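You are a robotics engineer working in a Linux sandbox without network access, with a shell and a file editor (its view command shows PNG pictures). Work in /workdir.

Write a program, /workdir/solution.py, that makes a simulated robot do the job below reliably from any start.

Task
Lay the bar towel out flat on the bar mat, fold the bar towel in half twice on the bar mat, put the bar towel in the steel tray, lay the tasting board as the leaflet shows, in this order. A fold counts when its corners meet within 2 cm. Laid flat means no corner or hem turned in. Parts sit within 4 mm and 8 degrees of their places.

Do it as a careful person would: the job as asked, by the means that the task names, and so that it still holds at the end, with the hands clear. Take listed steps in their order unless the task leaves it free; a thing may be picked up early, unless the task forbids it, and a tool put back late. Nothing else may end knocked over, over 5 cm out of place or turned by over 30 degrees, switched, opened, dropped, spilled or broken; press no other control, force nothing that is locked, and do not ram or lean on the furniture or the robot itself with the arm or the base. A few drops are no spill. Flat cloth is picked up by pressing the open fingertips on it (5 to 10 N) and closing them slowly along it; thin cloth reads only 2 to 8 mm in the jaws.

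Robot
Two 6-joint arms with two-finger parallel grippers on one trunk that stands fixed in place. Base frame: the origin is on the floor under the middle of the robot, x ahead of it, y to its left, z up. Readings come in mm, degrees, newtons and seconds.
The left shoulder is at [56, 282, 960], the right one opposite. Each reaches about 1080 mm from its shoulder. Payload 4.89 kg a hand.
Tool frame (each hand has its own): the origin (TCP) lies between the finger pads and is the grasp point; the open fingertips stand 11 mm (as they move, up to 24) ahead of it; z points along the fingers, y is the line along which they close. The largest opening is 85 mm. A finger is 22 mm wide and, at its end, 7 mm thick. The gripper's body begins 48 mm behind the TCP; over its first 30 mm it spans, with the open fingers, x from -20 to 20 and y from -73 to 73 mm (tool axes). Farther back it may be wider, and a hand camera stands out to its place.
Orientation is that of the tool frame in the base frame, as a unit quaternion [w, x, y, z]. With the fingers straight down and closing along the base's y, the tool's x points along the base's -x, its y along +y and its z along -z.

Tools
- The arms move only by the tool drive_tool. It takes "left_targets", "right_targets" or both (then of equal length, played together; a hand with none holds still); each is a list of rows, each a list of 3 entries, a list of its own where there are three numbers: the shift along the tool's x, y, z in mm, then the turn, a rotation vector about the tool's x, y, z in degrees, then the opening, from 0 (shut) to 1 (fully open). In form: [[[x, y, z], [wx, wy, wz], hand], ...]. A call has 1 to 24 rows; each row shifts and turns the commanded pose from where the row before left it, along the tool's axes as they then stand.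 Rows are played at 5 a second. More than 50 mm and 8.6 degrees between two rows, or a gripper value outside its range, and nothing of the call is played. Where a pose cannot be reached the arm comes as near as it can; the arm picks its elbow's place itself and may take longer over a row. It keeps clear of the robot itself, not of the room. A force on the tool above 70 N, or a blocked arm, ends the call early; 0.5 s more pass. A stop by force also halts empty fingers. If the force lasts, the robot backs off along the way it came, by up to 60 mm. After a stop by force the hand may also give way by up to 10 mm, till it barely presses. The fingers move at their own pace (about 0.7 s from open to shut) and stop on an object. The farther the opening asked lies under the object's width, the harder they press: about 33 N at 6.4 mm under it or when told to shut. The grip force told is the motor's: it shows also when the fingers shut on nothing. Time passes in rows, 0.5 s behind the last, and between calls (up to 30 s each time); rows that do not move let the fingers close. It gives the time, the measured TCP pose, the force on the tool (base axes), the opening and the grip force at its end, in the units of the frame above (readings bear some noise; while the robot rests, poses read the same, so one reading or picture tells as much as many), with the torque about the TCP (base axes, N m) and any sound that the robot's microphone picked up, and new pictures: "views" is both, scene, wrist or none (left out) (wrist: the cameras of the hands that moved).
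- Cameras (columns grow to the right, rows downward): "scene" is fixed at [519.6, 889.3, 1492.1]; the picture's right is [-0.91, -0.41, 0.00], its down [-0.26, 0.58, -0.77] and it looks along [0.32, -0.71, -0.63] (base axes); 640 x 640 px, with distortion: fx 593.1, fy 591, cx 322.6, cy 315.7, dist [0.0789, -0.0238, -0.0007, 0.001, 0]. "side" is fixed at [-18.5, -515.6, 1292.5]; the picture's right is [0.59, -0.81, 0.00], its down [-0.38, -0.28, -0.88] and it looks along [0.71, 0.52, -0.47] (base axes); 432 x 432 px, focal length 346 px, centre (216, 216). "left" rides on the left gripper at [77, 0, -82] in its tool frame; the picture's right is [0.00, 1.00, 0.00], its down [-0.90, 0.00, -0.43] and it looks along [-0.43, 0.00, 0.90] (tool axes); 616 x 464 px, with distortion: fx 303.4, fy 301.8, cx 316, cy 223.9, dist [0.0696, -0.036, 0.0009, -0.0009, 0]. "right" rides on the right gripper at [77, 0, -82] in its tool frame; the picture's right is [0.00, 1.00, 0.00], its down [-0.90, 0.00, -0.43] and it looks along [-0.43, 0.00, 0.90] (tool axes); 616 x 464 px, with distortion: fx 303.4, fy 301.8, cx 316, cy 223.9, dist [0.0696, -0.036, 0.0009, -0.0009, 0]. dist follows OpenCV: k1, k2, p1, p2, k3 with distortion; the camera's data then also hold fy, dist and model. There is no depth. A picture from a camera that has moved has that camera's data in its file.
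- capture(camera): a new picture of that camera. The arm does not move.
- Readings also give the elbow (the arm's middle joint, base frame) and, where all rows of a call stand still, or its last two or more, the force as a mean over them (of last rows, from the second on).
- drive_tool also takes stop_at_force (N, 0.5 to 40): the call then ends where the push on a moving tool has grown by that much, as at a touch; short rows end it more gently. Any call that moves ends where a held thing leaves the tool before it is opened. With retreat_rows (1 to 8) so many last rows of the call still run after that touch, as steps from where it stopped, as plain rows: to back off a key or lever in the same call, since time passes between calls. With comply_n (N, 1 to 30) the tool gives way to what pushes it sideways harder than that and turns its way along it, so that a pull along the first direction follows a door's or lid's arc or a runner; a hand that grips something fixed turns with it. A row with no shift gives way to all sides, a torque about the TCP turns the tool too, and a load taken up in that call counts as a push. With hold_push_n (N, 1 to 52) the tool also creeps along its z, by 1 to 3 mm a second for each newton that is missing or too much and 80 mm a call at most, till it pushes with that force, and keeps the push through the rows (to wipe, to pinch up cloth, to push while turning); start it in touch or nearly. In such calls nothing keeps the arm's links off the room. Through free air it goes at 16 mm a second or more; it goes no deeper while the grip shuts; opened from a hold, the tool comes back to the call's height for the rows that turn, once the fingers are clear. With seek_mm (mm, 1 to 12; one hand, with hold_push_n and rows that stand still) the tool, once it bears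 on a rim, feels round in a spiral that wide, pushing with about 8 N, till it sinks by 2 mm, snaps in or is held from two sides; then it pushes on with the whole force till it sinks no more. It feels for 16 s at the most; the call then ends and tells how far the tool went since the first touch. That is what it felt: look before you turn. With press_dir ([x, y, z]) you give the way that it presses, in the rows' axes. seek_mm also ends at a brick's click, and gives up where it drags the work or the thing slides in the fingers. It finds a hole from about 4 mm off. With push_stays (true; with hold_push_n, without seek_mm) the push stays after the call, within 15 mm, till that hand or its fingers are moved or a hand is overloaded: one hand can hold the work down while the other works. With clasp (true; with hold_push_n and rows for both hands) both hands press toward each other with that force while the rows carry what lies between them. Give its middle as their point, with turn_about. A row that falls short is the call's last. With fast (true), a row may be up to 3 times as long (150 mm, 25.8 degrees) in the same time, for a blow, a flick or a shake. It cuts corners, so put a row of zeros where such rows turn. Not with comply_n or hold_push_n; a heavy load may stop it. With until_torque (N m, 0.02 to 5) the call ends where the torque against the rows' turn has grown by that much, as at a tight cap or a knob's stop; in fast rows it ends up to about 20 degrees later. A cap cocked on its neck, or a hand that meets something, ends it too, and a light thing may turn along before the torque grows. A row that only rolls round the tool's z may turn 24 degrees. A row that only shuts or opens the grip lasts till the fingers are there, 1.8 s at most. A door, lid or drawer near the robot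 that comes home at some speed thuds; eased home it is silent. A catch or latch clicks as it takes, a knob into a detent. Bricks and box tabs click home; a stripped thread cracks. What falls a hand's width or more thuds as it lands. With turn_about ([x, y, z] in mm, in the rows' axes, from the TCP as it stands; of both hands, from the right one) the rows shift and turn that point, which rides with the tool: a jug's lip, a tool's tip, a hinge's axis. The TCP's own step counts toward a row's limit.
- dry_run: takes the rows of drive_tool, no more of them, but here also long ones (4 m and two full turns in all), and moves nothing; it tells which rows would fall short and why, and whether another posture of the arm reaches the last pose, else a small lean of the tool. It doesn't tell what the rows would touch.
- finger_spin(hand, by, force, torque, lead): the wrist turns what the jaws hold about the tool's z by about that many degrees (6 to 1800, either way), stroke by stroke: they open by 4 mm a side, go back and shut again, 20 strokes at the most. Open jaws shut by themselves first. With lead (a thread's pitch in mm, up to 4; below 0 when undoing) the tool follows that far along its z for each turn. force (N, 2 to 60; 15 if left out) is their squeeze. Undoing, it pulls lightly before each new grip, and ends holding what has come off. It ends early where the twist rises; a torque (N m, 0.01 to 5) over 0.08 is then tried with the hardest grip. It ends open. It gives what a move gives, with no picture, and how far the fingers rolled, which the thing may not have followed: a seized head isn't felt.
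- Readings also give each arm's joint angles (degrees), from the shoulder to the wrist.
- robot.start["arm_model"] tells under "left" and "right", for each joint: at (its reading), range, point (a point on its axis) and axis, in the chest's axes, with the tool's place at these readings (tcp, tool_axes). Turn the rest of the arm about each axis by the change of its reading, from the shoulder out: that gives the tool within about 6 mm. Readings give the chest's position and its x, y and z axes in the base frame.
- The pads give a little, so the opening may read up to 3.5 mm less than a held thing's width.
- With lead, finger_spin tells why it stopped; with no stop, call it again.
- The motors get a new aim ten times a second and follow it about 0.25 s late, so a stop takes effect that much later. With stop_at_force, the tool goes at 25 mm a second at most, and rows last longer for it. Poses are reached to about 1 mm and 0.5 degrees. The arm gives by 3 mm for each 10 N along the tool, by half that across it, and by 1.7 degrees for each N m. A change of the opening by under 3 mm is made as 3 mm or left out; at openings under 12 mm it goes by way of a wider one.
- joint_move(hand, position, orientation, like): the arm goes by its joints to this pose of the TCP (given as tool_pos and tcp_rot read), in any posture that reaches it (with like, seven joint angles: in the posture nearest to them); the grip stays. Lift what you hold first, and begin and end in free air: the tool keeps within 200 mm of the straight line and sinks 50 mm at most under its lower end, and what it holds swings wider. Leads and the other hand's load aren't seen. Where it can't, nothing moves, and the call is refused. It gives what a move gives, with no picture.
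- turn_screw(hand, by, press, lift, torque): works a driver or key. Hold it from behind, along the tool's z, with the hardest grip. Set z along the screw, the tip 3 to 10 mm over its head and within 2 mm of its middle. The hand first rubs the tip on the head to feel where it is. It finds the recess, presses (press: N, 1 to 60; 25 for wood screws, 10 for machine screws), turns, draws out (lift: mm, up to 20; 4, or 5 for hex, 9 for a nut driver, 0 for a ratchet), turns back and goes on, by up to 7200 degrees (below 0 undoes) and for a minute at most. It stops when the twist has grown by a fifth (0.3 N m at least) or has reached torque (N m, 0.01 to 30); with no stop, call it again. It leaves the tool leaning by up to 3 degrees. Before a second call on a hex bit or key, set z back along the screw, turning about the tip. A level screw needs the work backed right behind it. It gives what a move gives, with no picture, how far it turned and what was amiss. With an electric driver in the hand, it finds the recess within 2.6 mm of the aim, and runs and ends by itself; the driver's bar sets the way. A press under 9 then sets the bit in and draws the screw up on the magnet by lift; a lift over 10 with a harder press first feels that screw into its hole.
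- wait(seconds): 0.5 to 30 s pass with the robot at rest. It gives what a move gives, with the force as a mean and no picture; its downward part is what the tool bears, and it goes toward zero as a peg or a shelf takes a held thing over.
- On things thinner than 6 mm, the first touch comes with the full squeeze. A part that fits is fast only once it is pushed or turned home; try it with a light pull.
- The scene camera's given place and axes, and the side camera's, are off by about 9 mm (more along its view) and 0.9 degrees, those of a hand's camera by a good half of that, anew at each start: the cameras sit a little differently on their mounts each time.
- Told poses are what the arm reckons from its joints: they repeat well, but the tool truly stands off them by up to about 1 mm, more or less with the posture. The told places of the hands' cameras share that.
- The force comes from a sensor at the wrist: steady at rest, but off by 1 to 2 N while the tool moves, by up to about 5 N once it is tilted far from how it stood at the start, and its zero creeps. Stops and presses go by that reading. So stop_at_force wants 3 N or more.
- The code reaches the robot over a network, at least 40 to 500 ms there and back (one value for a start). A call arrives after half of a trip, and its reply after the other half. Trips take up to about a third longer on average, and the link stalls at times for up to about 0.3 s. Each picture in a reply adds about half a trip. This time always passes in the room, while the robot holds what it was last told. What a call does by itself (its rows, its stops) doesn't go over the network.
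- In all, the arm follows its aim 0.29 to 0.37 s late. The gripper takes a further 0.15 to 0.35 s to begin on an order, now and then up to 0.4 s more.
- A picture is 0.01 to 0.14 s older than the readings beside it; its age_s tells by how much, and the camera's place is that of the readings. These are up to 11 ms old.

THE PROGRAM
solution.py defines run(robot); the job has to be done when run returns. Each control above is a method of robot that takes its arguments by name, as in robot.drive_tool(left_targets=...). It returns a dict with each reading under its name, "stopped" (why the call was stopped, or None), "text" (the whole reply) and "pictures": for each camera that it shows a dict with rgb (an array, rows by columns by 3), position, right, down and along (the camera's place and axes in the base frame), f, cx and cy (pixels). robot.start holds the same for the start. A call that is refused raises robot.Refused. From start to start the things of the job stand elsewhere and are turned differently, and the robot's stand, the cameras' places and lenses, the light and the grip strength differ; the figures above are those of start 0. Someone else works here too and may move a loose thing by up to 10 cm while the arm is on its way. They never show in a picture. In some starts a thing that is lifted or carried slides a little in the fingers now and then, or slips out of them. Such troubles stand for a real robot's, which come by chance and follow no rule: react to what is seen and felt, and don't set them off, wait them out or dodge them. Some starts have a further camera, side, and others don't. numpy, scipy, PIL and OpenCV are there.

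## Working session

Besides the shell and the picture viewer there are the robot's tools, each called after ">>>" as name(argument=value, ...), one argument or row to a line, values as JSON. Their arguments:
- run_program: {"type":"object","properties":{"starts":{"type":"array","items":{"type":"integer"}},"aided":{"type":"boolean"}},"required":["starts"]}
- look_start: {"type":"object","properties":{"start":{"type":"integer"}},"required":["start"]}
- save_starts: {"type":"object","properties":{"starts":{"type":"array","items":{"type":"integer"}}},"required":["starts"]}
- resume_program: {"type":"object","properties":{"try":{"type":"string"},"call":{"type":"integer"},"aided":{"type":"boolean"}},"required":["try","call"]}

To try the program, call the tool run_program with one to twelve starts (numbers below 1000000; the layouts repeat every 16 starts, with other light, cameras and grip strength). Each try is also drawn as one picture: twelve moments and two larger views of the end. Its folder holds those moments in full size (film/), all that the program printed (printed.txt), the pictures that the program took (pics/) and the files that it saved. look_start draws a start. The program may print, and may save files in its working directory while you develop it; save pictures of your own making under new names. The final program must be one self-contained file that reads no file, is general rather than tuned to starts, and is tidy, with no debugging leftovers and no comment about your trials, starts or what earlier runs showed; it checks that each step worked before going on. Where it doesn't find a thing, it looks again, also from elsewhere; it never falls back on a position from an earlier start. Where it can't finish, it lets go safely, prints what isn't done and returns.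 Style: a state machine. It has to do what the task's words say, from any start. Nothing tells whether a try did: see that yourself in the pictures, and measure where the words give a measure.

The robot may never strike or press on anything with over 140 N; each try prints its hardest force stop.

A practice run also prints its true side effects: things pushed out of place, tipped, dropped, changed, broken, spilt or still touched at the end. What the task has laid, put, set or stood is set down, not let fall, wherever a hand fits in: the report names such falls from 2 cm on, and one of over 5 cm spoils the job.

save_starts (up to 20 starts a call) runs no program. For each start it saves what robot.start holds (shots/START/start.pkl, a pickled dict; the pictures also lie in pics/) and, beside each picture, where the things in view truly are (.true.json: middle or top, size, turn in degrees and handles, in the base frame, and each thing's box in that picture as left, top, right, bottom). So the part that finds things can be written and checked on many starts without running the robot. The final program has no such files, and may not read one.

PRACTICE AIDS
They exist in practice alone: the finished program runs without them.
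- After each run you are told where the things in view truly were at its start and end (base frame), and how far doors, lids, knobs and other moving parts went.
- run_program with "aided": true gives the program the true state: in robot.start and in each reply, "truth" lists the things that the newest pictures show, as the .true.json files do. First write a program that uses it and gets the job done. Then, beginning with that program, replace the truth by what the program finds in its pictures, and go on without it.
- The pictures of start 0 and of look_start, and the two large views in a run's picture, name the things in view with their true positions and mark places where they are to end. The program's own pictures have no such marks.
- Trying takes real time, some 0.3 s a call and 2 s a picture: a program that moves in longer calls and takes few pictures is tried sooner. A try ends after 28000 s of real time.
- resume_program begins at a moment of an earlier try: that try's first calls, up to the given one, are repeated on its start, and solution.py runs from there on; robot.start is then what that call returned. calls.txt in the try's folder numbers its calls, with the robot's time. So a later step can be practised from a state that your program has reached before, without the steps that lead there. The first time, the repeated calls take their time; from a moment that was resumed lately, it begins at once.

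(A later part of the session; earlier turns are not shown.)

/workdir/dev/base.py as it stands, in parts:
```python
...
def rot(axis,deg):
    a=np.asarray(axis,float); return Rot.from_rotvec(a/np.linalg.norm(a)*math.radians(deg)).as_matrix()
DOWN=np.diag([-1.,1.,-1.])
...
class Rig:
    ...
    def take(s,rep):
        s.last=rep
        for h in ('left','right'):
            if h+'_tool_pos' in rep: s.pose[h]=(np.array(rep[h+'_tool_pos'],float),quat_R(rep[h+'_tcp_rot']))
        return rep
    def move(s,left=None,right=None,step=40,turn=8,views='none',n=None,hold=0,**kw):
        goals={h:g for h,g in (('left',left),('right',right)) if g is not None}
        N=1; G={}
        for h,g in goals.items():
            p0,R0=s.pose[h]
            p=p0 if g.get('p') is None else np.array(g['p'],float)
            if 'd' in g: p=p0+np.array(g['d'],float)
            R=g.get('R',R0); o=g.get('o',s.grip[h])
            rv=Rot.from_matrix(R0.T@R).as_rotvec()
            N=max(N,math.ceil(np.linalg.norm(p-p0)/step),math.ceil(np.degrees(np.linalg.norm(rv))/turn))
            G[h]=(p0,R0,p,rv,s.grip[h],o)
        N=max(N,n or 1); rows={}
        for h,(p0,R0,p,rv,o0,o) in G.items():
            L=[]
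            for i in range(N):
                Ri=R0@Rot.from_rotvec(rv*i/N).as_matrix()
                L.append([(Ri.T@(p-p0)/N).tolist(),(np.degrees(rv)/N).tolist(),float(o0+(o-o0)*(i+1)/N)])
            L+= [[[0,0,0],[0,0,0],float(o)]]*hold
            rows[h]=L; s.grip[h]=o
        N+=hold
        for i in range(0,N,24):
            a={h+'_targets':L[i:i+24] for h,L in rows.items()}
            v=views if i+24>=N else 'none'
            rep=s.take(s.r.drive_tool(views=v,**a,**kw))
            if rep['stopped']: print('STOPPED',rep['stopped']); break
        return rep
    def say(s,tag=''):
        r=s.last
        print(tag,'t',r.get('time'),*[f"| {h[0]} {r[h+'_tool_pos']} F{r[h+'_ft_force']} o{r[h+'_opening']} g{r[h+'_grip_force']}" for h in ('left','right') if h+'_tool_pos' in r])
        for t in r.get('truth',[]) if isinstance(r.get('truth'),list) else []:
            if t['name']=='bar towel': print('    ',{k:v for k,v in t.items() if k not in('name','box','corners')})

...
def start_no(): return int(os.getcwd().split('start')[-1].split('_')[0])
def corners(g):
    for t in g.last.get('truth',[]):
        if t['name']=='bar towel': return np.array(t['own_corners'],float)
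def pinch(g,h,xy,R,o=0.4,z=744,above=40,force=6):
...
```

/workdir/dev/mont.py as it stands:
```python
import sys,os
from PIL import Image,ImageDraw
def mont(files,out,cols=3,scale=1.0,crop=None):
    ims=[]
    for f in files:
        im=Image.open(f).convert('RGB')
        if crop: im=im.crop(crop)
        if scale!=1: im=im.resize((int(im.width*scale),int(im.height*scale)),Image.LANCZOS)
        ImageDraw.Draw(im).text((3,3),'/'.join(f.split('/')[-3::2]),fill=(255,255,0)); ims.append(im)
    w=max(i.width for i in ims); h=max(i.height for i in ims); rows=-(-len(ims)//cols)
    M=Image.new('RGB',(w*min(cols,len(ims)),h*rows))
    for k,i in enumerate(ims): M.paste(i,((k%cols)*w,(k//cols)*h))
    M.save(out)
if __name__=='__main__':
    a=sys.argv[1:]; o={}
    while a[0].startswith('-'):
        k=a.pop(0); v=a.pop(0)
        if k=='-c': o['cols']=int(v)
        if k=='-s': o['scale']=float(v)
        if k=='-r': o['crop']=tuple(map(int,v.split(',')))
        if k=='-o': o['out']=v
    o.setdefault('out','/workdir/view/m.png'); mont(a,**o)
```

View /workdir/view/m.png

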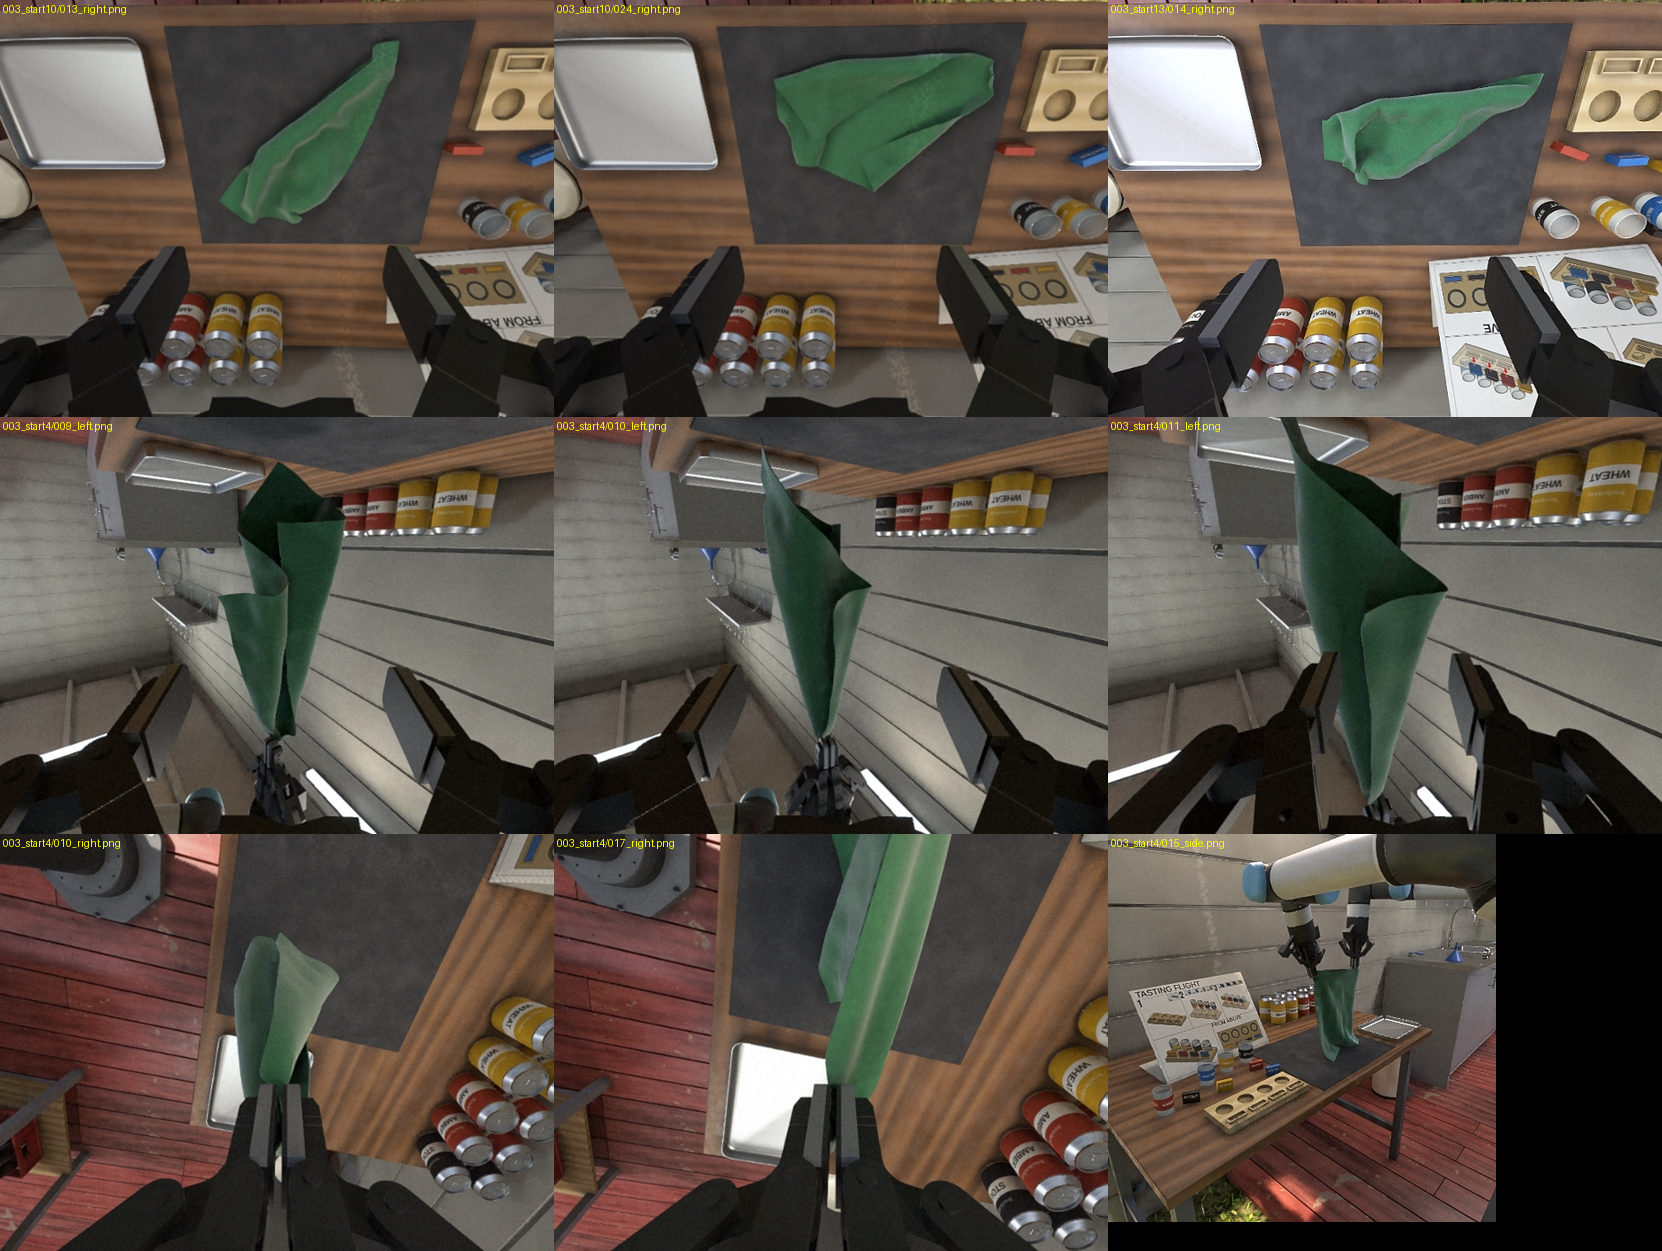

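```bash
cd /workdir; cat > dev/ex.py <<'E'
from base import *
import json
np.set_printoptions(precision=0,suppress=True)
LOG=open('log.txt','a') if 'runs' in os.getcwd() else None
def log(*a):
    print(*a,file=LOG,flush=True)
def unit(v): v=np.asarray(v,float); return v/np.linalg.norm(v)
def wrap(a,p=360): return (a+p/2)%p-p/2
def ang(v): return math.degrees(math.atan2(v[1],v[0]))
def ori(yaw=0,lean=0,toward=0):
    """closing axis yawed from base y; fingers leaning by lean toward azimuth"""
    return rot([math.sin(math.radians(toward)),-math.cos(math.radians(toward)),0],lean)@rot([0,0,1],yaw)@DOWN
class G(Rig):
    def path(s,left=None,right=None,step=45,turn=8.4,views='none',hold=0,**kw):
        """lists of waypoints dict(p|d|tip,R,o,n)"""
        W={h:(w if isinstance(w,list) else [w]) for h,w in (('left',left),('right',right)) if w is not None}
        cur={h:list(s.pose[h]) for h in W}; rows={h:[] for h in W}
        for k in range(max(len(w) for w in W.values())):
            N=1;seg={}
            for h in W:
                g=W[h][k] if k<len(W[h]) else {}
                p0,R0=cur[h]; R=g.get('R',R0)
                p=np.array(g['p'],float) if 'p' in g else np.array(g['tip'],float)-23*R[:,2] if 'tip' in g else p0+np.array(g.get('d',[0,0,0]),float)
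                rv=Rot.from_matrix(R0.T@R).as_rotvec()
                N=max(N,g.get('n',1),math.ceil(np.linalg.norm(p-p0)/g.get('step',step)),math.ceil(np.degrees(np.linalg.norm(rv))/turn))
                seg[h]=(p0,R0,p,rv,s.grip[h],g.get('o',s.grip[h])); cur[h]=[p,R]
            for h,(p0,R0,p,rv,o0,o) in seg.items():
                for i in range(N):
                    Ri=R0@Rot.from_rotvec(rv*i/N).as_matrix()
                    rows[h].append([(Ri.T@(p-p0)/N).tolist(),(np.degrees(rv)/N).tolist(),float(o0+(o-o0)*(i+1)/N)])
                s.grip[h]=o
        for h in W: rows[h]+=[[[0,0,0],[0,0,0],float(s.grip[h])]]*hold
        N=len(rows[h])
        for i in range(0,N,24):
            rep=s.take(s.r.drive_tool(views=views if i+24>=N else 'none',**{h+'_targets':L[i:i+24] for h,L in rows.items()},**kw))
            ex=[l for l in rep['text'].split('\n') if not l.startswith(('time','left_','right_','chest','left joints','right joints'))]
            if ex and not('as was asked' in ex[0] and len(ex)==1): log('   !!',ex)
            if rep['stopped']: break
        return rep
    def tip(s,h): p,R=s.pose[h]; return p+23*R[:,2]
    def say(s,tag=''):
        r=s.last; t=[t for t in r.get('truth',[]) if t['name']=='bar towel']
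        log(f"{tag:8s} t{r.get('time'):.0f}",*[f"{h[0]}{s.tip(h)} o{r[h+'_opening']:.1f} F{np.array(r[h+'_ft_force'])}" for h in ('left','right')], *([' '.join(str(np.array(c,int)) for c in t[0]['own_corners']).replace('  ',' '),t[0]['lies_open'],t[0]['top_z']] if t else []))
    def pinch(s,spec,z=744,force=7,o=40,above=40):
        """spec: hand -> (xy,R)"""
        s.path(**{h:[dict(tip=[*xy,z+above],R=R,o=o/85),dict(tip=[*xy,z+5])] for h,(xy,R) in spec.items()})
        s.path(**{h:[dict(n=4),dict(o=0,n=5)] for h in spec},hold=1,hold_push_n=force); s.say('pinch')
E
cat > solution.py <<'E'
import sys,os,time
sys.path.insert(0,'/workdir/dev')
from ex import *
def run(robot):
    g=G(robot); t0=time.time(); S=start_no()
    across=S%2; O=(32,42)[S//2%2]; natural=S//4%2
    log('across',across,'O',O,'natural',natural)
    def cp(c,b,near):
        b=unit(b[:2]); xy=c[:2]+b*(O/2+(6 if across else 10))
        yaw=ang(b)-90+(90 if across else 0); yaw=near+wrap(yaw-near,180)
        return xy,yaw
    g.path(left=dict(p=[520,420,1050]),right=dict(p=[850,-285,900]))
    c=corners(g); b=np.array([0.75,-0.66]); xy,yr=cp(c[3],b,0)
    g.pinch({'right':(xy,ori(yr))},z=740,o=O)
    yr=wrap(yr+90-ang(b),180)
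    g.path(right=[dict(tip=[850,-270,1000],R=ori(yr,15,20)),dict(tip=[790,-100,1150],R=ori(yr,25,30)),dict(tip=[760,100,1150],R=ori(yr,35,40))],hold=3); g.say('hang')
    g.path(right=[dict(tip=[760,-20,1060],R=ori(yr,25,40)),dict(tip=[760,-230,850],R=ori(yr,15,70))],left=[{},dict(p=[700,200,1080])],step=30,views='wrist'); g.say('kite')
    c=corners(g); b=g.tip('right')-c[1]; xy,yl=cp(c[1],b,0)
    g.pinch({'left':(xy,ori(yl))},o=O)
    yl=wrap(yl-90-ang(b),180)
    x0,x1=(680,880) if natural else (900,680)
    g.path(left=[dict(tip=[760,120,900],R=ori(yl,10,-30)),dict(tip=[x0,150,990],R=ori(yl,15,-30))],right=[dict(tip=[760,-170,950],R=ori(yr,10,30)),dict(tip=[x0,-150,990],R=ori(yr,15,30))]); g.say('diag')
    g.path(left=dict(d=[0,40,0]),right=dict(d=[0,-40,0]),stop_at_force=3,step=5,views='both'); g.say('taut')
    yy=(g.tip('left')[1]-g.tip('right')[1])/2-4
    g.path(left=[dict(tip=[x0,yy,960]),dict(tip=[x1,yy,752])],right=[dict(tip=[x0,-yy,960]),dict(tip=[x1,-yy,752])],step=25); g.say('W')
    g.path(left=[dict(o=0.5,n=3),dict(n=2),dict(d=[0,0,60]),dict(p=[720,120,1080],R=ori(),o=1)],views='both'); g.say('Wlook')
    c=corners(g); k=max((0,2),key=lambda i:np.linalg.norm(c[i]-c[3]))
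    b=unit(c[3]-c[k])+unit(c[1]-c[k]); xy,yl=cp(c[k],b,0)
    g.pinch({'left':(xy,ori(yl))},o=O)
    yl=wrap(yl-45-ang(b),180); yr=wrap(yr-45,180)
    mid=(g.tip('left')+g.tip('right'))/2
    g.path(left=[dict(d=[0,0,120]),dict(tip=[900,125,1030],R=ori(yl,20,-20))],right=[dict(d=[0,0,120]),dict(tip=[900,-125,1030],R=ori(yr,20,20))]); g.say('edge')
    g.path(left=dict(d=[0,40,0]),right=dict(d=[0,-40,0]),stop_at_force=3,step=5,views='both'); g.say('taut')
    yy=(g.tip('left')[1]-g.tip('right')[1])/2-3
    g.path(left=[dict(tip=[930,yy,1000]),dict(tip=[720,yy,790],R=ori(yl,20,-20)),dict(tip=[670,yy,752])],right=[dict(tip=[930,-yy,1000]),dict(tip=[720,-yy,790],R=ori(yr,20,20)),dict(tip=[670,-yy,752])],step=25); g.say('laid')
    g.path(left=[dict(o=0.5,n=3),dict(n=2),dict(d=[0,0,60]),dict(p=[600,330,1000],o=1)],right=[dict(o=0.5,n=3),dict(n=2),dict(d=[0,0,60]),dict(p=[740,-50,1100],R=ori(),o=1)],views='both'); g.say('look')
    log('real',time.time()-t0)
E
```

```text
(no output)
```

>>> run_program(
  starts=[16,17,18,19,20,21,22,23],
  aided=true,
)

```text
start 16: the program ran to its end; ended at 71 s after 18 calls; force stops 0; side effects: none; picture: runs/004_start16/film.png
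truly, at the start (base frame, mm): bar towel middle [945.0, -341.0, 761.0], its own corners [[885.0, -362.0, 741.0], [950.0, -431.0, 759.0], [985.0, -422.0, 744.0], [872.0, -274.0, 741.0]], 20% lying open; bar mat top [800.0, -10.0, 744.0], turned -90.0 degrees; towel tray top [725.0, -375.0, 744.0], turned -90.0 degrees; yellow taster glass middle [897.0, 330.0, 776.0], turned -69.0 degrees; yellow name block middle [850.0, 413.0, 756.0], turned -92.0 degrees; red taster glass middle [783.0, 565.0, 776.0], turned -75.0 degrees; red name block middle [839.0, 244.0, 756.0], turned -122.0 degrees; black taster glass middle [905.0, 250.0, 776.0], turned -104.0 degrees; black name block middle [809.0, 465.0, 756.0], turned -112.0 degrees; blue taster glass middle [928.0, 400.0, 776.0], turned -86.0 degrees; blue name block middle [807.0, 364.0, 756.0], turned -97.0 degrees; steel tray middle [725.0, -375.0, 751.0], turned -90.0 degrees; tasting board middle [705.0, 370.0, 755.0], turned -90.0 degrees
truly, at the end (base frame, mm): bar towel middle [799.0, -137.0, 750.0], its own corners [[899.0, 7.0, 745.0], [650.0, 6.0, 745.0], [888.0, -211.0, 747.0], [876.0, -260.0, 760.0]], 63% lying open; bar mat top [800.0, -10.0, 744.0], turned -90.0 degrees; towel tray top [725.0, -375.0, 744.0], turned -90.0 degrees; yellow taster glass middle [897.0, 330.0, 776.0], turned -69.0 degrees; yellow name block middle [850.0, 413.0, 756.0], turned -92.0 degrees; red taster glass middle [783.0, 565.0, 776.0], turned -75.0 degrees; red name block middle [839.0, 244.0, 756.0], turned -122.0 degrees; black taster glass middle [905.0, 250.0, 776.0], turned -104.0 degrees; black name block middle [809.0, 465.0, 756.0], turned -112.0 degrees; blue taster glass middle [928.0, 400.0, 776.0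], turned -86.0 degrees; blue name block middle [807.0, 364.0, 756.0], turned -97.0 degrees; tasting board middle [705.0, 370.0, 755.0], turned -90.0 degrees

start 17: the program ran to its end; ended at 81 s after 18 calls; force stops 0; side effects: none; picture: runs/004_start17/film.png
truly, at the start (base frame, mm): bar towel middle [945.0, -341.0, 761.0], its own corners [[885.0, -362.0, 741.0], [950.0, -431.0, 759.0], [985.0, -422.0, 744.0], [872.0, -274.0, 741.0]], 20% lying open; bar mat top [800.0, -10.0, 744.0], turned -90.0 degrees; towel tray top [725.0, -375.0, 744.0], turned -90.0 degrees; yellow taster glass middle [930.0, 329.0, 776.0], turned -81.0 degrees; yellow name block middle [849.0, 390.0, 756.0], turned -112.0 degrees; red taster glass middle [944.0, 486.0, 776.0], turned -79.0 degrees; red name block middle [800.0, 247.0, 756.0], turned -99.0 degrees; black taster glass middle [954.0, 247.0, 776.0], turned -100.0 degrees; black name block middle [843.0, 460.0, 756.0], turned -49.0 degrees; blue taster glass middle [951.0, 413.0, 776.0], turned -109.0 degrees; blue name block middle [820.0, 312.0, 756.0], turned -109.0 degrees; tasting board middle [705.0, 370.0, 755.0], turned -90.0 degrees; steel tray middle [725.0, -375.0, 751.0], turned -90.0 degrees
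truly, at the end (base frame, mm): bar towel middle [829.0, -131.0, 758.0], its own corners [[849.0, -132.0, 745.0], [885.0, -47.0, 785.0], [863.0, -207.0, 745.0], [673.0, -195.0, 757.0]], 34% lying open; bar mat top [800.0, -10.0, 744.0], turned -90.0 degrees; towel tray top [725.0, -375.0, 744.0], turned -90.0 degrees; yellow taster glass middle [930.0, 329.0, 776.0], turned -81.0 degrees; yellow name block middle [849.0, 390.0, 756.0], turned -112.0 degrees; red taster glass middle [944.0, 486.0, 776.0], turned -79.0 degrees; red name block middle [800.0, 247.0, 756.0], turned -99.0 degrees; black taster glass middle [954.0, 247.0, 776.0], turned -100.0 degrees; black name block middle [843.0, 460.0, 756.0], turned -49.0 degrees; blue taster glass middle [951.0, 413.0, 776.0], turned -109.0 degrees; blue name block middle [820.0, 312.0, 756.0], turned -109.0 degrees; tasting board middle [705.0, 370.0, 755.0], turned -90.0 degrees

start 18: the program ran to its end; ended at 69 s after 17 calls; force stops 0; side effects: none; picture: runs/004_start18/film.png
truly, at the start (base frame, mm): bar towel middle [945.0, -341.0, 761.0], its own corners [[885.0, -362.0, 741.0], [950.0, -431.0, 759.0], [985.0, -422.0, 744.0], [872.0, -274.0, 741.0]], 20% lying open; bar mat top [800.0, -10.0, 744.0], turned -90.0 degrees; towel tray top [725.0, -375.0, 744.0], turned -90.0 degrees; yellow taster glass middle [902.0, 350.0, 776.0], turned -88.0 degrees; yellow name block middle [817.0, 400.0, 756.0], turned -75.0 degrees; red taster glass middle [800.0, 558.0, 776.0], turned -74.0 degrees; red name block middle [821.0, 246.0, 756.0], turned -89.0 degrees; black taster glass middle [891.0, 227.0, 776.0], turned -83.0 degrees; black name block middle [826.0, 482.0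, 756.0], turned -92.0 degrees; blue taster glass middle [891.0, 470.0, 776.0], turned -103.0 degrees; blue name block middle [794.0, 323.0, 756.0], turned -101.0 degrees; steel tray middle [725.0, -375.0, 751.0], turned -90.0 degrees
truly, at the end (base frame, mm): bar towel middle [748.0, -22.0, 752.0], its own corners [[643.0, 140.0, 748.0], [887.0, 116.0, 745.0], [816.0, -140.0, 745.0], [668.0, -111.0, 775.0]], 72% lying open; bar mat top [800.0, -10.0, 744.0], turned -90.0 degrees; towel tray top [725.0, -375.0, 744.0], turned -90.0 degrees; yellow taster glass middle [902.0, 350.0, 776.0], turned -88.0 degrees; yellow name block middle [817.0, 400.0, 756.0], turned -75.0 degrees; red taster glass middle [800.0, 558.0, 776.0], turned -74.0 degrees; red name block middle [821.0, 246.0, 756.0], turned -89.0 degrees; black taster glass middle [891.0, 227.0, 776.0], turned -83.0 degrees; black name block middle [826.0, 482.0, 756.0], turned -92.0 degrees; blue taster glass middle [891.0, 470.0, 776.0], turned -103.0 degrees; blue name block middle [794.0, 323.0, 756.0], turned -101.0 degrees; tasting board middle [705.0, 370.0, 755.0], turned -90.0 degrees

start 19: the program ran to its end; ended at 69 s after 17 calls; force stops 0; side effects: none; picture: runs/004_start19/film.png
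truly, at the start (base frame, mm): bar towel middle [945.0, -341.0, 761.0], its own corners [[885.0, -362.0, 741.0], [950.0, -431.0, 759.0], [985.0, -422.0, 744.0], [872.0, -274.0, 741.0]], 20% lying open; bar mat top [800.0, -10.0, 744.0], turned -90.0 degrees; towel tray top [725.0, -375.0, 744.0], turned -90.0 degrees; yellow taster glass middle [871.0, 341.0, 776.0], turned -93.0 degrees; yellow name block middle [929.0, 344.0, 756.0], turned -120.0 degrees; red taster glass middle [891.0, 544.0, 776.0], turned -57.0 degrees; red name block middle [821.0, 230.0, 756.0], turned -93.0 degrees; black taster glass middle [873.0, 248.0, 776.0], turned -84.0 degrees; black name block middle [822.0, 449.0, 756.0], turned -70.0 degrees; blue taster glass middle [908.0, 436.0, 776.0], turned -66.0 degrees; blue name block middle [804.0, 319.0, 756.0], turned -119.0 degrees; steel tray middle [725.0, -375.0, 751.0], turned -90.0 degrees; tasting board middle [705.0, 370.0, 755.0], turned -90.0 degrees
truly, at the end (base frame, mm): bar towel middle [769.0, -7.0, 749.0], its own corners [[652.0, 155.0, 752.0], [864.0, 151.0, 745.0], [880.0, -177.0, 745.0], [657.0, -158.0, 745.0]], 82% lying open; bar mat top [800.0, -10.0, 744.0], turned -90.0 degrees; towel tray top [725.0, -375.0, 744.0], turned -90.0 degrees; yellow taster glass middle [871.0, 341.0, 776.0], turned -93.0 degrees; yellow name block middle [929.0, 344.0, 756.0], turned -120.0 degrees; red taster glass middle [891.0, 544.0, 776.0], turned -57.0 degrees; red name block middle [821.0, 230.0, 756.0], turned -93.0 degrees; black taster glass middle [873.0, 248.0, 776.0], turned -84.0 degrees; black name block middle [822.0, 449.0, 756.0], turned -70.0 degrees; blue taster glass middle [908.0, 436.0, 776.0],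 turned -66.0 degrees; blue name block middle [804.0, 319.0, 756.0], turned -119.0 degrees; tasting board middle [705.0, 370.0, 755.0], turned -90.0 degrees

start 20: the program ran to its end; ended at 71 s after 18 calls; force stops 0; side effects: none; picture: runs/004_start20/film.png
truly, at the start (base frame, mm): bar towel middle [945.0, -341.0, 761.0], its own corners [[885.0, -362.0, 741.0], [950.0, -431.0, 759.0], [985.0, -422.0, 744.0], [872.0, -274.0, 741.0]], 20% lying open; bar mat top [800.0, -10.0, 744.0], turned -90.0 degrees; towel tray top [725.0, -375.0, 744.0], turned -90.0 degrees; yellow taster glass middle [920.0, 331.0, 776.0], turned -107.0 degrees; yellow name block middle [828.0, 399.0, 756.0], turned -109.0 degrees; red taster glass middle [842.0, 567.0, 776.0], turned -74.0 degrees; red name block middle [860.0, 258.0, 756.0], turned -106.0 degrees; black taster glass middle [928.0, 248.0, 776.0], turned -95.0 degrees; black name block middle [842.0, 496.0, 756.0], turned -120.0 degrees; blue taster glass middle [892.0, 417.0, 776.0], turned -96.0 degrees; blue name block middle [795.0, 243.0, 756.0], turned -109.0 degrees; tasting board middle [705.0, 370.0, 755.0], turned -90.0 degrees; leaflet middle [1080.0, 300.0, 873.0], turned -87.0 degrees; steel tray middle [725.0, -375.0, 751.0], turned -90.0 degrees
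truly, at the end (base frame, mm): bar towel middle [832.0, -93.0, 754.0], its own corners [[849.0, -98.0, 745.0], [762.0, 32.0, 746.0], [817.0, -106.0, 752.0], [805.0, -204.0, 752.0]], 37% lying open; bar mat top [800.0, -10.0, 744.0], turned -90.0 degrees; towel tray top [725.0, -375.0, 744.0], turned -90.0 degrees; yellow taster glass middle [920.0, 331.0, 776.0], turned -107.0 degrees; yellow name block middle [828.0, 399.0, 756.0], turned -109.0 degrees; red taster glass middle [842.0, 567.0, 776.0], turned -74.0 degrees; red name block middle [860.0, 258.0, 756.0], turned -106.0 degrees; black taster glass middle [928.0, 248.0, 776.0], turned -95.0 degrees; black name block middle [842.0, 496.0, 756.0], turned -120.0 degrees; blue taster glass middle [892.0, 417.0, 776.0], turned -96.0 degrees; blue name block middle [795.0, 243.0, 756.0], turned -109.0 degrees; tasting board middle [705.0, 370.0, 755.0], turned -90.0 degrees

start 21: the program ran to its end; ended at 62 s after 18 calls; force stops 0; side effects: none; picture: runs/004_start21/film.png
truly, at the start (base frame, mm): bar towel middle [945.0, -341.0, 761.0], its own corners [[885.0, -362.0, 741.0], [950.0, -431.0, 759.0], [985.0, -422.0, 744.0], [872.0, -274.0, 741.0]], 20% lying open; bar mat top [800.0, -10.0, 744.0], turned -90.0 degrees; towel tray top [725.0, -375.0, 744.0], turned -90.0 degrees; yellow taster glass middle [938.0, 353.0, 776.0], turned -81.0 degrees; yellow name block middle [875.0, 358.0, 756.0], turned -107.0 degrees; red taster glass middle [959.0, 512.0, 776.0], turned -91.0 degrees; red name block middle [800.0, 259.0, 756.0], turned -108.0 degrees; black taster glass middle [905.0, 234.0, 776.0], turned -62.0 degrees; black name block middle [796.0, 512.0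, 756.0], turned -62.0 degrees; blue taster glass middle [920.0, 436.0, 776.0], turned -113.0 degrees; blue name block middle [805.0, 371.0, 756.0], turned -108.0 degrees; steel tray middle [725.0, -375.0, 751.0], turned -90.0 degrees; tasting board middle [705.0, 370.0, 755.0], turned -90.0 degrees
truly, at the end (base frame, mm): bar towel middle [943.0, -341.0, 761.0], its own corners [[885.0, -362.0, 741.0], [950.0, -431.0, 759.0], [987.0, -422.0, 744.0], [864.0, -270.0, 741.0]], 20% lying open; bar mat top [800.0, -10.0, 744.0], turned -90.0 degrees; towel tray top [725.0, -375.0, 744.0], turned -90.0 degrees; yellow taster glass middle [938.0, 353.0, 776.0], turned -81.0 degrees; yellow name block middle [875.0, 358.0, 756.0], turned -107.0 degrees; red taster glass middle [959.0, 512.0, 776.0], turned -91.0 degrees; red name block middle [800.0, 259.0, 756.0], turned -108.0 degrees; black taster glass middle [905.0, 234.0, 776.0], turned -62.0 degrees; black name block middle [796.0, 512.0, 756.0], turned -62.0 degrees; blue taster glass middle [920.0, 436.0, 776.0], turned -113.0 degrees; blue name block middle [805.0, 371.0, 756.0], turned -108.0 degrees; tasting board middle [705.0, 370.0, 755.0], turned -90.0 degrees

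start 22: the program ran to its end; ended at 70 s after 18 calls; force stops 0; side effects: none; picture: runs/004_start22/film.png
truly, at the start (base frame, mm): bar towel middle [945.0, -341.0, 761.0], its own corners [[885.0, -362.0, 741.0], [950.0, -431.0, 759.0], [985.0, -422.0, 744.0], [872.0, -274.0, 741.0]], 20% lying open; bar mat top [800.0, -10.0, 744.0], turned -90.0 degrees; towel tray top [725.0, -375.0, 744.0], turned -90.0 degrees; yellow taster glass middle [934.0, 344.0, 776.0], turned -85.0 degrees; yellow name block middle [861.0, 363.0, 756.0], turned -108.0 degrees; red taster glass middle [905.0, 523.0, 776.0], turned -56.0 degrees; red name block middle [848.0, 233.0, 756.0], turned -87.0 degrees; black taster glass middle [923.0, 246.0, 776.0], turned -122.0 degrees; black name block middle [822.0, 529.0, 756.0], turned -113.0 degrees; blue taster glass middle [883.0, 443.0, 776.0], turned -100.0 degrees; blue name block middle [808.0, 378.0, 756.0], turned -90.0 degrees; steel tray middle [725.0, -375.0, 751.0], turned -90.0 degrees
truly, at the end (base frame, mm): bar towel middle [871.0, -100.0, 754.0], its own corners [[794.0, -153.0, 745.0], [861.0, 87.0, 746.0], [836.0, -155.0, 747.0], [844.0, -267.0, 747.0]], 42% lying open; bar mat top [800.0, -10.0, 744.0], turned -90.0 degrees; towel tray top [725.0, -375.0, 744.0], turned -90.0 degrees; yellow taster glass middle [934.0, 344.0, 776.0], turned -85.0 degrees; yellow name block middle [861.0, 363.0, 756.0], turned -108.0 degrees; red taster glass middle [905.0, 523.0, 776.0], turned -56.0 degrees; red name block middle [848.0, 233.0, 756.0], turned -87.0 degrees; black taster glass middle [923.0, 246.0, 776.0], turned -122.0 degrees; black name block middle [822.0, 529.0,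 756.0], turned -113.0 degrees; blue taster glass middle [883.0, 443.0, 776.0], turned -100.0 degrees; blue name block middle [808.0, 378.0, 756.0], turned -90.0 degrees; tasting board middle [705.0, 370.0, 755.0], turned -90.0 degrees

start 23: the program ran to its end; ended at 72 s after 18 calls; force stops 0; side effects: none; picture: runs/004_start23/film.png
truly, at the start (base frame, mm): bar towel middle [945.0, -341.0, 761.0], its own corners [[885.0, -362.0, 741.0], [950.0, -431.0, 759.0], [985.0, -422.0, 744.0], [872.0, -274.0, 741.0]], 20% lying open; bar mat top [800.0, -10.0, 744.0], turned -90.0 degrees; towel tray top [725.0, -375.0, 744.0], turned -90.0 degrees; yellow taster glass middle [915.0, 321.0, 776.0], turned -89.0 degrees; yellow name block middle [801.0, 424.0, 756.0], turned -74.0 degrees; red taster glass middle [868.0, 527.0, 776.0], turned -96.0 degrees; red name block middle [838.0, 231.0, 756.0], turned -115.0 degrees; black taster glass middle [898.0, 225.0, 776.0], turned -99.0 degrees; black name block middle [796.0, 486.0, 756.0], turned -89.0 degrees; blue taster glass middle [878.0, 392.0, 776.0], turned -120.0 degrees; blue name block middle [837.0, 306.0, 756.0], turned -76.0 degrees; steel tray middle [725.0, -375.0, 751.0], turned -90.0 degrees; tasting board middle [705.0, 370.0, 755.0], turned -90.0 degrees
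truly, at the end (base frame, mm): bar towel middle [760.0, 113.0, 758.0], its own corners [[894.0, 141.0, 745.0], [790.0, 70.0, 745.0], [682.0, -12.0, 762.0], [616.0, 78.0, 746.0]], 33% lying open; bar mat top [800.0, -10.0, 744.0], turned -90.0 degrees; towel tray top [725.0, -375.0, 744.0], turned -90.0 degrees; yellow taster glass middle [915.0, 321.0, 776.0], turned -89.0 degrees; yellow name block middle [801.0, 424.0, 756.0], turned -74.0 degrees; red taster glass middle [868.0, 527.0, 776.0], turned -96.0 degrees; red name block middle [838.0, 231.0, 756.0], turned -115.0 degrees; black taster glass middle [898.0, 225.0, 776.0], turned -99.0 degrees; black name block middle [796.0, 486.0, 756.0], turned -89.0 degrees; blue taster glass middle [878.0, 392.0, 776.0], turned -120.0 degrees; blue name block middle [837.0, 306.0, 756.0], turned -76.0 degrees; leaflet middle [1102.0, 191.0, 873.0], turned -78.0 degrees; wheat beer can middle [1145.0, -182.0, 797.0], turned -88.0 degrees; wheat beer can middle [1145.0, -100.0, 797.0], turned -105.0 degrees; amber beer can middle [1145.0, -264.0, 797.0], turned -71.0 degrees; amber beer can middle [1145.0, -346.0, 797.0], turned -105.0 degrees
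```

```bash
cd /workdir; for d in runs/004*; do echo $d; grep -E 'across|pinch|!!|look|real|taut' $d/log.txt | sed -E 's/F\[[^]]*\]//g; s/ +/ /g' | cut -c1-200; done
```

```text
runs/004_start16
across 0 O 32 natural 0
pinch t12 l[ 520. 420. 1026.] o85.2 r[ 894. -292. 743.] o6.0 [ 884 -363 741] [ 950 -430 759] [ 984 -422 746] [ 885 -280 740] 0.19 800.0
pinch t33 l[774. 43. 746.] o6.5 r[ 760. -229. 850.] o1.9 [825 -4 746] [775 61 745] [ 735 -144 745] [ 765 -218 837] 0.39 857.0
taut t39 l[900. 190. 986.] o1.9 r[ 900. -190. 990.] o1.9 [925 70 818] [904 201 975] [859 -63 822] [ 908 -177 985] 0.37 998.0
Wlook t47 l[ 719. 121. 1056.] o85.2 r[ 679. -186. 752.] o1.9 [871 72 745] [669 197 745] [811 -65 746] [ 689 -173 748] 0.59 770.0
pinch t58 l[847. 67. 745.] o0.0 r[ 679. -185. 752.] o1.9 [855 67 745] [669 197 745] [811 -65 746] [ 689 -173 748] 0.59 769.0
 !! ['stopped in row 3 (left hand): the held thing left the tool; the commanded pose is now the measured one']
taut t62 l[847. 107. 843.] o0.0 r[ 679. -227. 853.] o1.9 [852 5 745] [648 140 745] [ 786 -136 747] [ 686 -216 842] 0.56 859.0
 !! ['left hand out of reach, approached as far as the arm can: row 9 (row 9: joint 3 at its end (1 is at the shoulder); short by 9.0 mm and 0.0 degrees)']
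look t70 l[601. 328. 975.] o85.2 r[ 739. -50. 1077.] o85.2 [899 7 745] [650 6 745] [ 888 -211 747] [ 876 -260 760] 0.63 780.0
real 396.5386745929718
runs/004_start17
across 1 O 32 natural 0
pinch t13 l[ 520. 420. 1028.] o85.2 r[ 890. -288. 742.] o1.7 [ 885 -363 741] [ 950 -431 760] [ 991 -420 744] [ 865 -277 741] 0.2 799.0
pinch t34 l[795. -10. 749.] o2.9 r[ 759. -230. 851.] o1.7 [776 -31 760] [798 12 744] [ 763 -209 745] [ 763 -211 840] 0.25 856.0
taut t42 l[896. 121. 988.] o2.9 r[ 892. -117. 992.] o1.7 [916 146 977] [949 99 802] [ 900 -139 795] [872 -96 996] 0.1 999.0
Wlook t52 l[ 723. 122. 1050.] o85.2 r[ 681. -123. 753.] o1.7 [704 142 759] [854 118 755] [ 882 -132 745] [667 -95 754] 0.7 770.0
pinch t63 l[718. 124. 747.] o0.0 r[ 681. -123. 753.] o1.7 [711 144 748] [849 121 756] [ 882 -132 745] [667 -95 754] 0.69 774.0
taut t71 l[ 901. 165. 1026.] o0.0 r[ 901. -166. 1029.] o1.7 [ 848 -132 745] [899 -27 782] [ 907 -217 864] [ 910 -194 1022] 0.24 1039.0
look t80 l[607. 328. 978.] o85.2 r[ 739. -50. 1076.] o85.2 [ 849 -132 745] [885 -47 785] [ 863 -207 745] [ 673 -195 757] 0.34 788.0
real 520.7906332015991
runs/004_start18
across 0 O 42 natural 0
pinch t13 l[ 520. 420. 1027.] o85.2 r[ 896. -294. 743.] o2.5 [ 885 -363 741] [ 949 -431 760] [ 989 -422 744] [ 884 -280 741] 0.2 797.0
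pinch t34 l[796. -64. 748.] o1.9 r[ 759. -229. 851.] o2.5 [788 -57 745] [801 -35 749] [ 694 -124 745] [ 768 -213 834] 0.29 867.0
taut t38 l[899. 137. 986.] o3.1 r[ 898. -137. 992.] o3.1 [901 143 972] [912 137 781] [ 841 -157 796] [ 906 -116 979] 0.13 1011.0
Wlook t47 l[ 720. 121. 1057.] o84.9 r[ 682. -136. 752.] o2.5 [747 153 753] [908 132 745] [ 848 -172 745] [ 686 -114 754] 0.7 781.0
pinch t54 l[764. 129. 747.] o1.6 r[ 682. -136. 752.] o2.5 [760 136 745] [908 132 745] [ 848 -172 745] [ 685 -114 754] 0.68 781.0
taut t58 l[ 900. 134. 1027.] o1.6 r[ 900. -134. 1028.] o2.5 [ 909 127 1025] [891 116 785] [ 804 -119 847] [ 918 -121 1024] 0.09 1056.0
look t69 l[609. 327. 977.] o85.2 r[ 741. -51. 1074.] o84.9 [643 140 748] [887 116 745] [ 816 -140 745] [ 668 -111 775] 0.72 783.0
real 436.9252116680145
runs/004_start19
across 1 O 42 natural 0
pinch t8 l[ 520. 420. 1028.] o85.2 r[ 893. -292. 743.] o2.0 [ 885 -363 741] [ 950 -431 759] [ 994 -419 744] [ 868 -276 742] 0.19 801.0
pinch t26 l[757. -17. 750.] o2.0 r[ 760. -228. 850.] o2.4 [768 10 758] [754 9 745] [ 759 -126 746] [ 754 -199 856] 0.33 861.0
taut t30 l[898. 145. 986.] o2.0 r[ 899. -141. 990.] o2.4 [900 176 979] [886 103 763] [ 870 -169 787] [ 891 -112 996] 0.14 1001.0
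Wlook t39 l[ 721. 118. 1056.] o85.2 r[ 683. -144. 752.] o2.4 [668 160 748] [890 120 745] [ 873 -171 745] [ 677 -114 756] 0.85 763.0
pinch t51 l[686. 137. 746.] o2.4 r[ 683. -144. 752.] o2.4 [669 155 756] [891 120 745] [ 873 -172 745] [ 677 -114 756] 0.81 765.0
taut t58 l[ 901. 136. 1025.] o2.4 r[ 900. -137. 1027.] o2.0 [ 881 154 1027] [900 153 829] [ 943 -171 839] [ 887 -159 1017] 0.19 1038.0
look t69 l[610. 328. 978.] o85.2 r[ 739. -49. 1075.] o85.2 [652 155 752] [864 151 745] [ 880 -177 745] [ 657 -158 745] 0.82 774.0
real 408.173700094223
runs/004_start20
across 0 O 32 natural 1
pinch t9 l[ 521. 420. 1028.] o85.2 r[ 893. -291. 743.] o2.0 [ 884 -363 741] [ 950 -430 759] [ 984 -422 746] [ 892 -277 741] 0.19 800.0
pinch t30 l[780. 9. 747.] o0.0 r[ 760. -230. 850.] o2.0 [789 9 745] [782 36 748] [ 705 -139 746] [ 772 -224 843] 0.34 859.0
taut t37 l[682. 191. 986.] o0.0 r[ 681. -191. 990.] o2.0 [804 -68 750] [763 31 748] [ 647 -235 783] [ 694 -185 983] 0.41 997.0
Wlook t46 l[ 720. 120. 1057.] o85.2 r[ 880. -186. 752.] o2.0 [812 -76 758] [762 31 748] [ 692 -168 768] [ 894 -181 746] 0.4 785.0
 !! ['left hand out of reach, approached as far as the arm can: row 9 (row 9: the arm would meet the other arm; short by 7.0 mm and 1.0 degrees)']
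pinch t57 l[ 716. -150. 749.] o0.0 r[ 880. -187. 752.] o2.0 [813 -75 755] [762 31 748] [ 705 -160 746] [ 893 -181 746] 0.4 776.0
 !! ['right hand out of reach, approached as far as the arm can: row 1 (row 1: the arm would meet the other arm; short by 32.0 mm and 0.0 degrees)', 'stopped in row 2 (left hand): the held thing left 
taut t61 l[ 714. -111. 785.] o0.0 r[ 880. -227. 759.] o2.0 [838 -92 751] [762 31 748] [ 709 -157 769] [ 894 -221 753] 0.38 778.0
 !! ['left hand out of reach, approached as far as the arm can: row 10 (row 10: joint 3 at its end (1 is at the shoulder); short by 26.0 mm and 0.0 degrees)']
look t70 l[602. 328. 978.] o85.2 r[ 740. -51. 1078.] o85.2 [849 -98 745] [762 32 746] [ 817 -106 752] [ 805 -204 752] 0.37 788.0
real 513.248307466507
runs/004_start21
across 1 O 32 natural 1
pinch t12 l[ 520. 420. 1027.] o85.2 r[ 890. -289. 743.] o6.8 [ 885 -362 741] [ 950 -431 759] [ 987 -422 745] [ 866 -276 741] 0.19 805.0
 !! ['stopped in row 3 (right hand): the held thing left the tool; the commanded pose is now the measured one']
 !! ['left hand out of reach, approached as far as the arm can: row 8 (row 8: joint 3 at its end (1 is at the shoulder); short by 40.0 mm and 3.0 degrees)']
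pinch t27 l[803. -74. 918.] o0.0 r[ 760. -230. 850.] o0.0 [ 885 -362 741] [ 950 -431 759] [ 987 -422 744] [ 864 -270 741] 0.2 805.0
taut t33 l[680. 190. 990.] o0.0 r[ 681. -190. 991.] o0.0 [ 885 -362 741] [ 950 -431 759] [ 987 -422 744] [ 864 -270 741] 0.2 805.0
Wlook t43 l[ 719. 121. 1058.] o85.2 r[ 880. -187. 752.] o0.0 [ 885 -362 741] [ 950 -431 759] [ 987 -422 744] [ 864 -270 741] 0.2 805.0
 !! ['left hand out of reach, approached as far as the arm can: row 6 (row 6: joint 3 at its end (1 is at the shoulder); short by 41.0 mm and 1.0 degrees)']
pinch t49 l[802. -60. 944.] o0.0 r[ 880. -187. 752.] o0.0 [ 885 -362 741] [ 950 -431 759] [ 987 -422 744] [ 864 -270 741] 0.2 805.0
 !! ['left hand out of reach, approached as far as the arm can: row 1 (row 1: joint 3 at its end (1 is at the shoulder); short by 11.0 mm and 0.0 degrees)']
taut t53 l[800. -18. 974.] o0.0 r[ 880. -228. 793.] o0.0 [ 885 -362 741] [ 950 -431 759] [ 987 -422 744] [ 864 -270 741] 0.2 805.0
 !! ['left hand out of reach, approached as far as the arm can: row 4 (row 4: joint 3 at its end (1 is at the shoulder); short by 7.0 mm and 0.0 degrees)']
look t62 l[601. 330. 976.] o85.2 r[ 739. -50. 1077.] o84.9 [ 885 -362 741] [ 950 -431 759] [ 987 -422 744] [ 864 -270 741] 0.2 805.0
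real 177.09551429748535
runs/004_start22
across 0 O 42 natural 1
pinch t13 l[ 520. 420. 1028.] o85.3 r[ 896. -295. 742.] o2.4 [ 885 -363 741] [ 949 -431 759] [ 991 -422 744] [ 883 -275 741] 0.21 798.0
pinch t30 l[768. -47. 748.] o3.1 r[ 759. -230. 850.] o2.4 [788 -46 744] [768 -16 751] [ 685 -174 747] [ 775 -210 830] 0.3 861.0
taut t34 l[677. 144. 987.] o3.1 r[ 679. -143. 991.] o2.0 [710 27 778] [662 193 932] [613 22 920] [ 692 -113 992] 0.33 1014.0
Wlook t43 l[ 723. 119. 1056.] o85.3 r[ 881. -149. 752.] o2.0 [701 10 745] [830 166 745] [770 16 752] [ 895 -119 756] 0.49 783.0
pinch t55 l[733. 14. 747.] o0.0 r[ 881. -149. 752.] o2.0 [721 10 745] [830 166 745] [764 12 750] [ 894 -120 756] 0.49 783.0
 !! ['stopped in row 3 (left hand): the held thing left the tool; the commanded pose is now the measured one']
taut t59 l[733. 54. 836.] o0.0 r[ 880. -190. 843.] o2.0 [709 -29 745] [869 139 749] [767 -63 748] [ 900 -166 830] 0.52 853.0
 !! ['left hand out of reach, approached as far as the arm can: row 9 (row 9: joint 3 at its end (1 is at the shoulder); short by 11.0 mm and 0.0 degrees)']
look t70 l[601. 329. 976.] o84.7 r[ 740. -51. 1078.] o85.3 [ 794 -153 745] [861 87 746] [ 836 -155 747] [ 844 -267 747] 0.42 783.0
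real 400.2875473499298
runs/004_start23
across 1 O 42 natural 1
pinch t13 l[ 520. 420. 1027.] o85.2 r[ 894. -292. 743.] o2.0 [ 885 -363 741] [ 950 -431 759] [ 992 -420 744] [ 867 -275 746] 0.2 802.0
pinch t30 l[790. 10. 748.] o3.6 r[ 760. -229. 850.] o2.0 [774 17 746] [791 38 748] [748 -59 747] [ 755 -200 863] 0.27 863.0
taut t37 l[680. 148. 987.] o3.6 r[ 680. -149. 990.] o0.0 [697 140 982] [686 177 890] [684 -18 758] [613 66 745] 0.19 1010.0
Wlook t48 l[ 720. 119. 1052.] o84.8 r[ 879. -144. 752.] o0.0 [892 143 745] [775 71 745] [683 -13 761] [615 71 747] 0.33 792.0
pinch t60 l[867. 132. 749.] o8.4 r[ 879. -144. 752.] o0.0 [893 142 745] [779 69 745] [682 -13 761] [616 78 746] 0.31 786.0
 !! ['stopped in row 5 (left hand): the held thing left the tool; the commanded pose is now the measured one']
taut t64 l[868. 171. 875.] o0.0 r[ 881. -183. 882.] o0.0 [894 141 745] [790 70 745] [682 -12 762] [616 78 746] 0.33 784.0
 !! ['left hand out of reach, approached as far as the arm can: row 5 (row 5: joint 3 at its end (1 is at the shoulder); short by 13.0 mm and 0.0 degrees)']
 !! ['left hand out of reach, approached as far as the arm can: row 7 (row 7: joint 3 at its end (1 is at the shoulder); short by 31.0 mm and 0.0 degrees)']
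look t72 l[902. 157. 991.] o42.8 r[ 934. -158. 1038.] o43.2 [894 141 745] [790 70 745] [682 -12 762] [616 78 746] 0.33 784.0
real 425.218398809433
```

```bash
cd /workdir; cat > dev/pick.py <<'E'
import sys,glob
sys.path.insert(0,'/workdir/dev')
from mont import mont
# usage: pick.py run starts(comma|all) cam:index[,cam:index] [scale] [cols] [crop]
run,starts,specs=sys.argv[1:4]
ds=sorted(glob.glob(f'/workdir/runs/{run}_*'),key=lambda d:int(d.split('start')[-1].split('_')[0])) if starts=='all' else [glob.glob(f'/workdir/runs/{run}_*start{s}')[0] for s in starts.split(',')]
fs=[]
for d in ds:
    for sp in specs.split(','):
        c,i=sp.split(':'); L=sorted(glob.glob(f'{d}/pics/*_{c}.png'))
        try: fs.append(L[int(i)])
        except IndexError: fs.append(L[0])
a=sys.argv[4:]
mont(fs,'/workdir/view/m.png',scale=float(a[0]) if a else 0.6,cols=int(a[1]) if len(a)>1 else len(specs.split(',')),crop=tuple(map(int,a[2].split(','))) if len(a)>2 else None)
E
python3 dev/pick.py 004 16,17,18,19,22 left:1,left:3,right:-1 0.8 3 0,0,616,320
```

```text
(no output)
```

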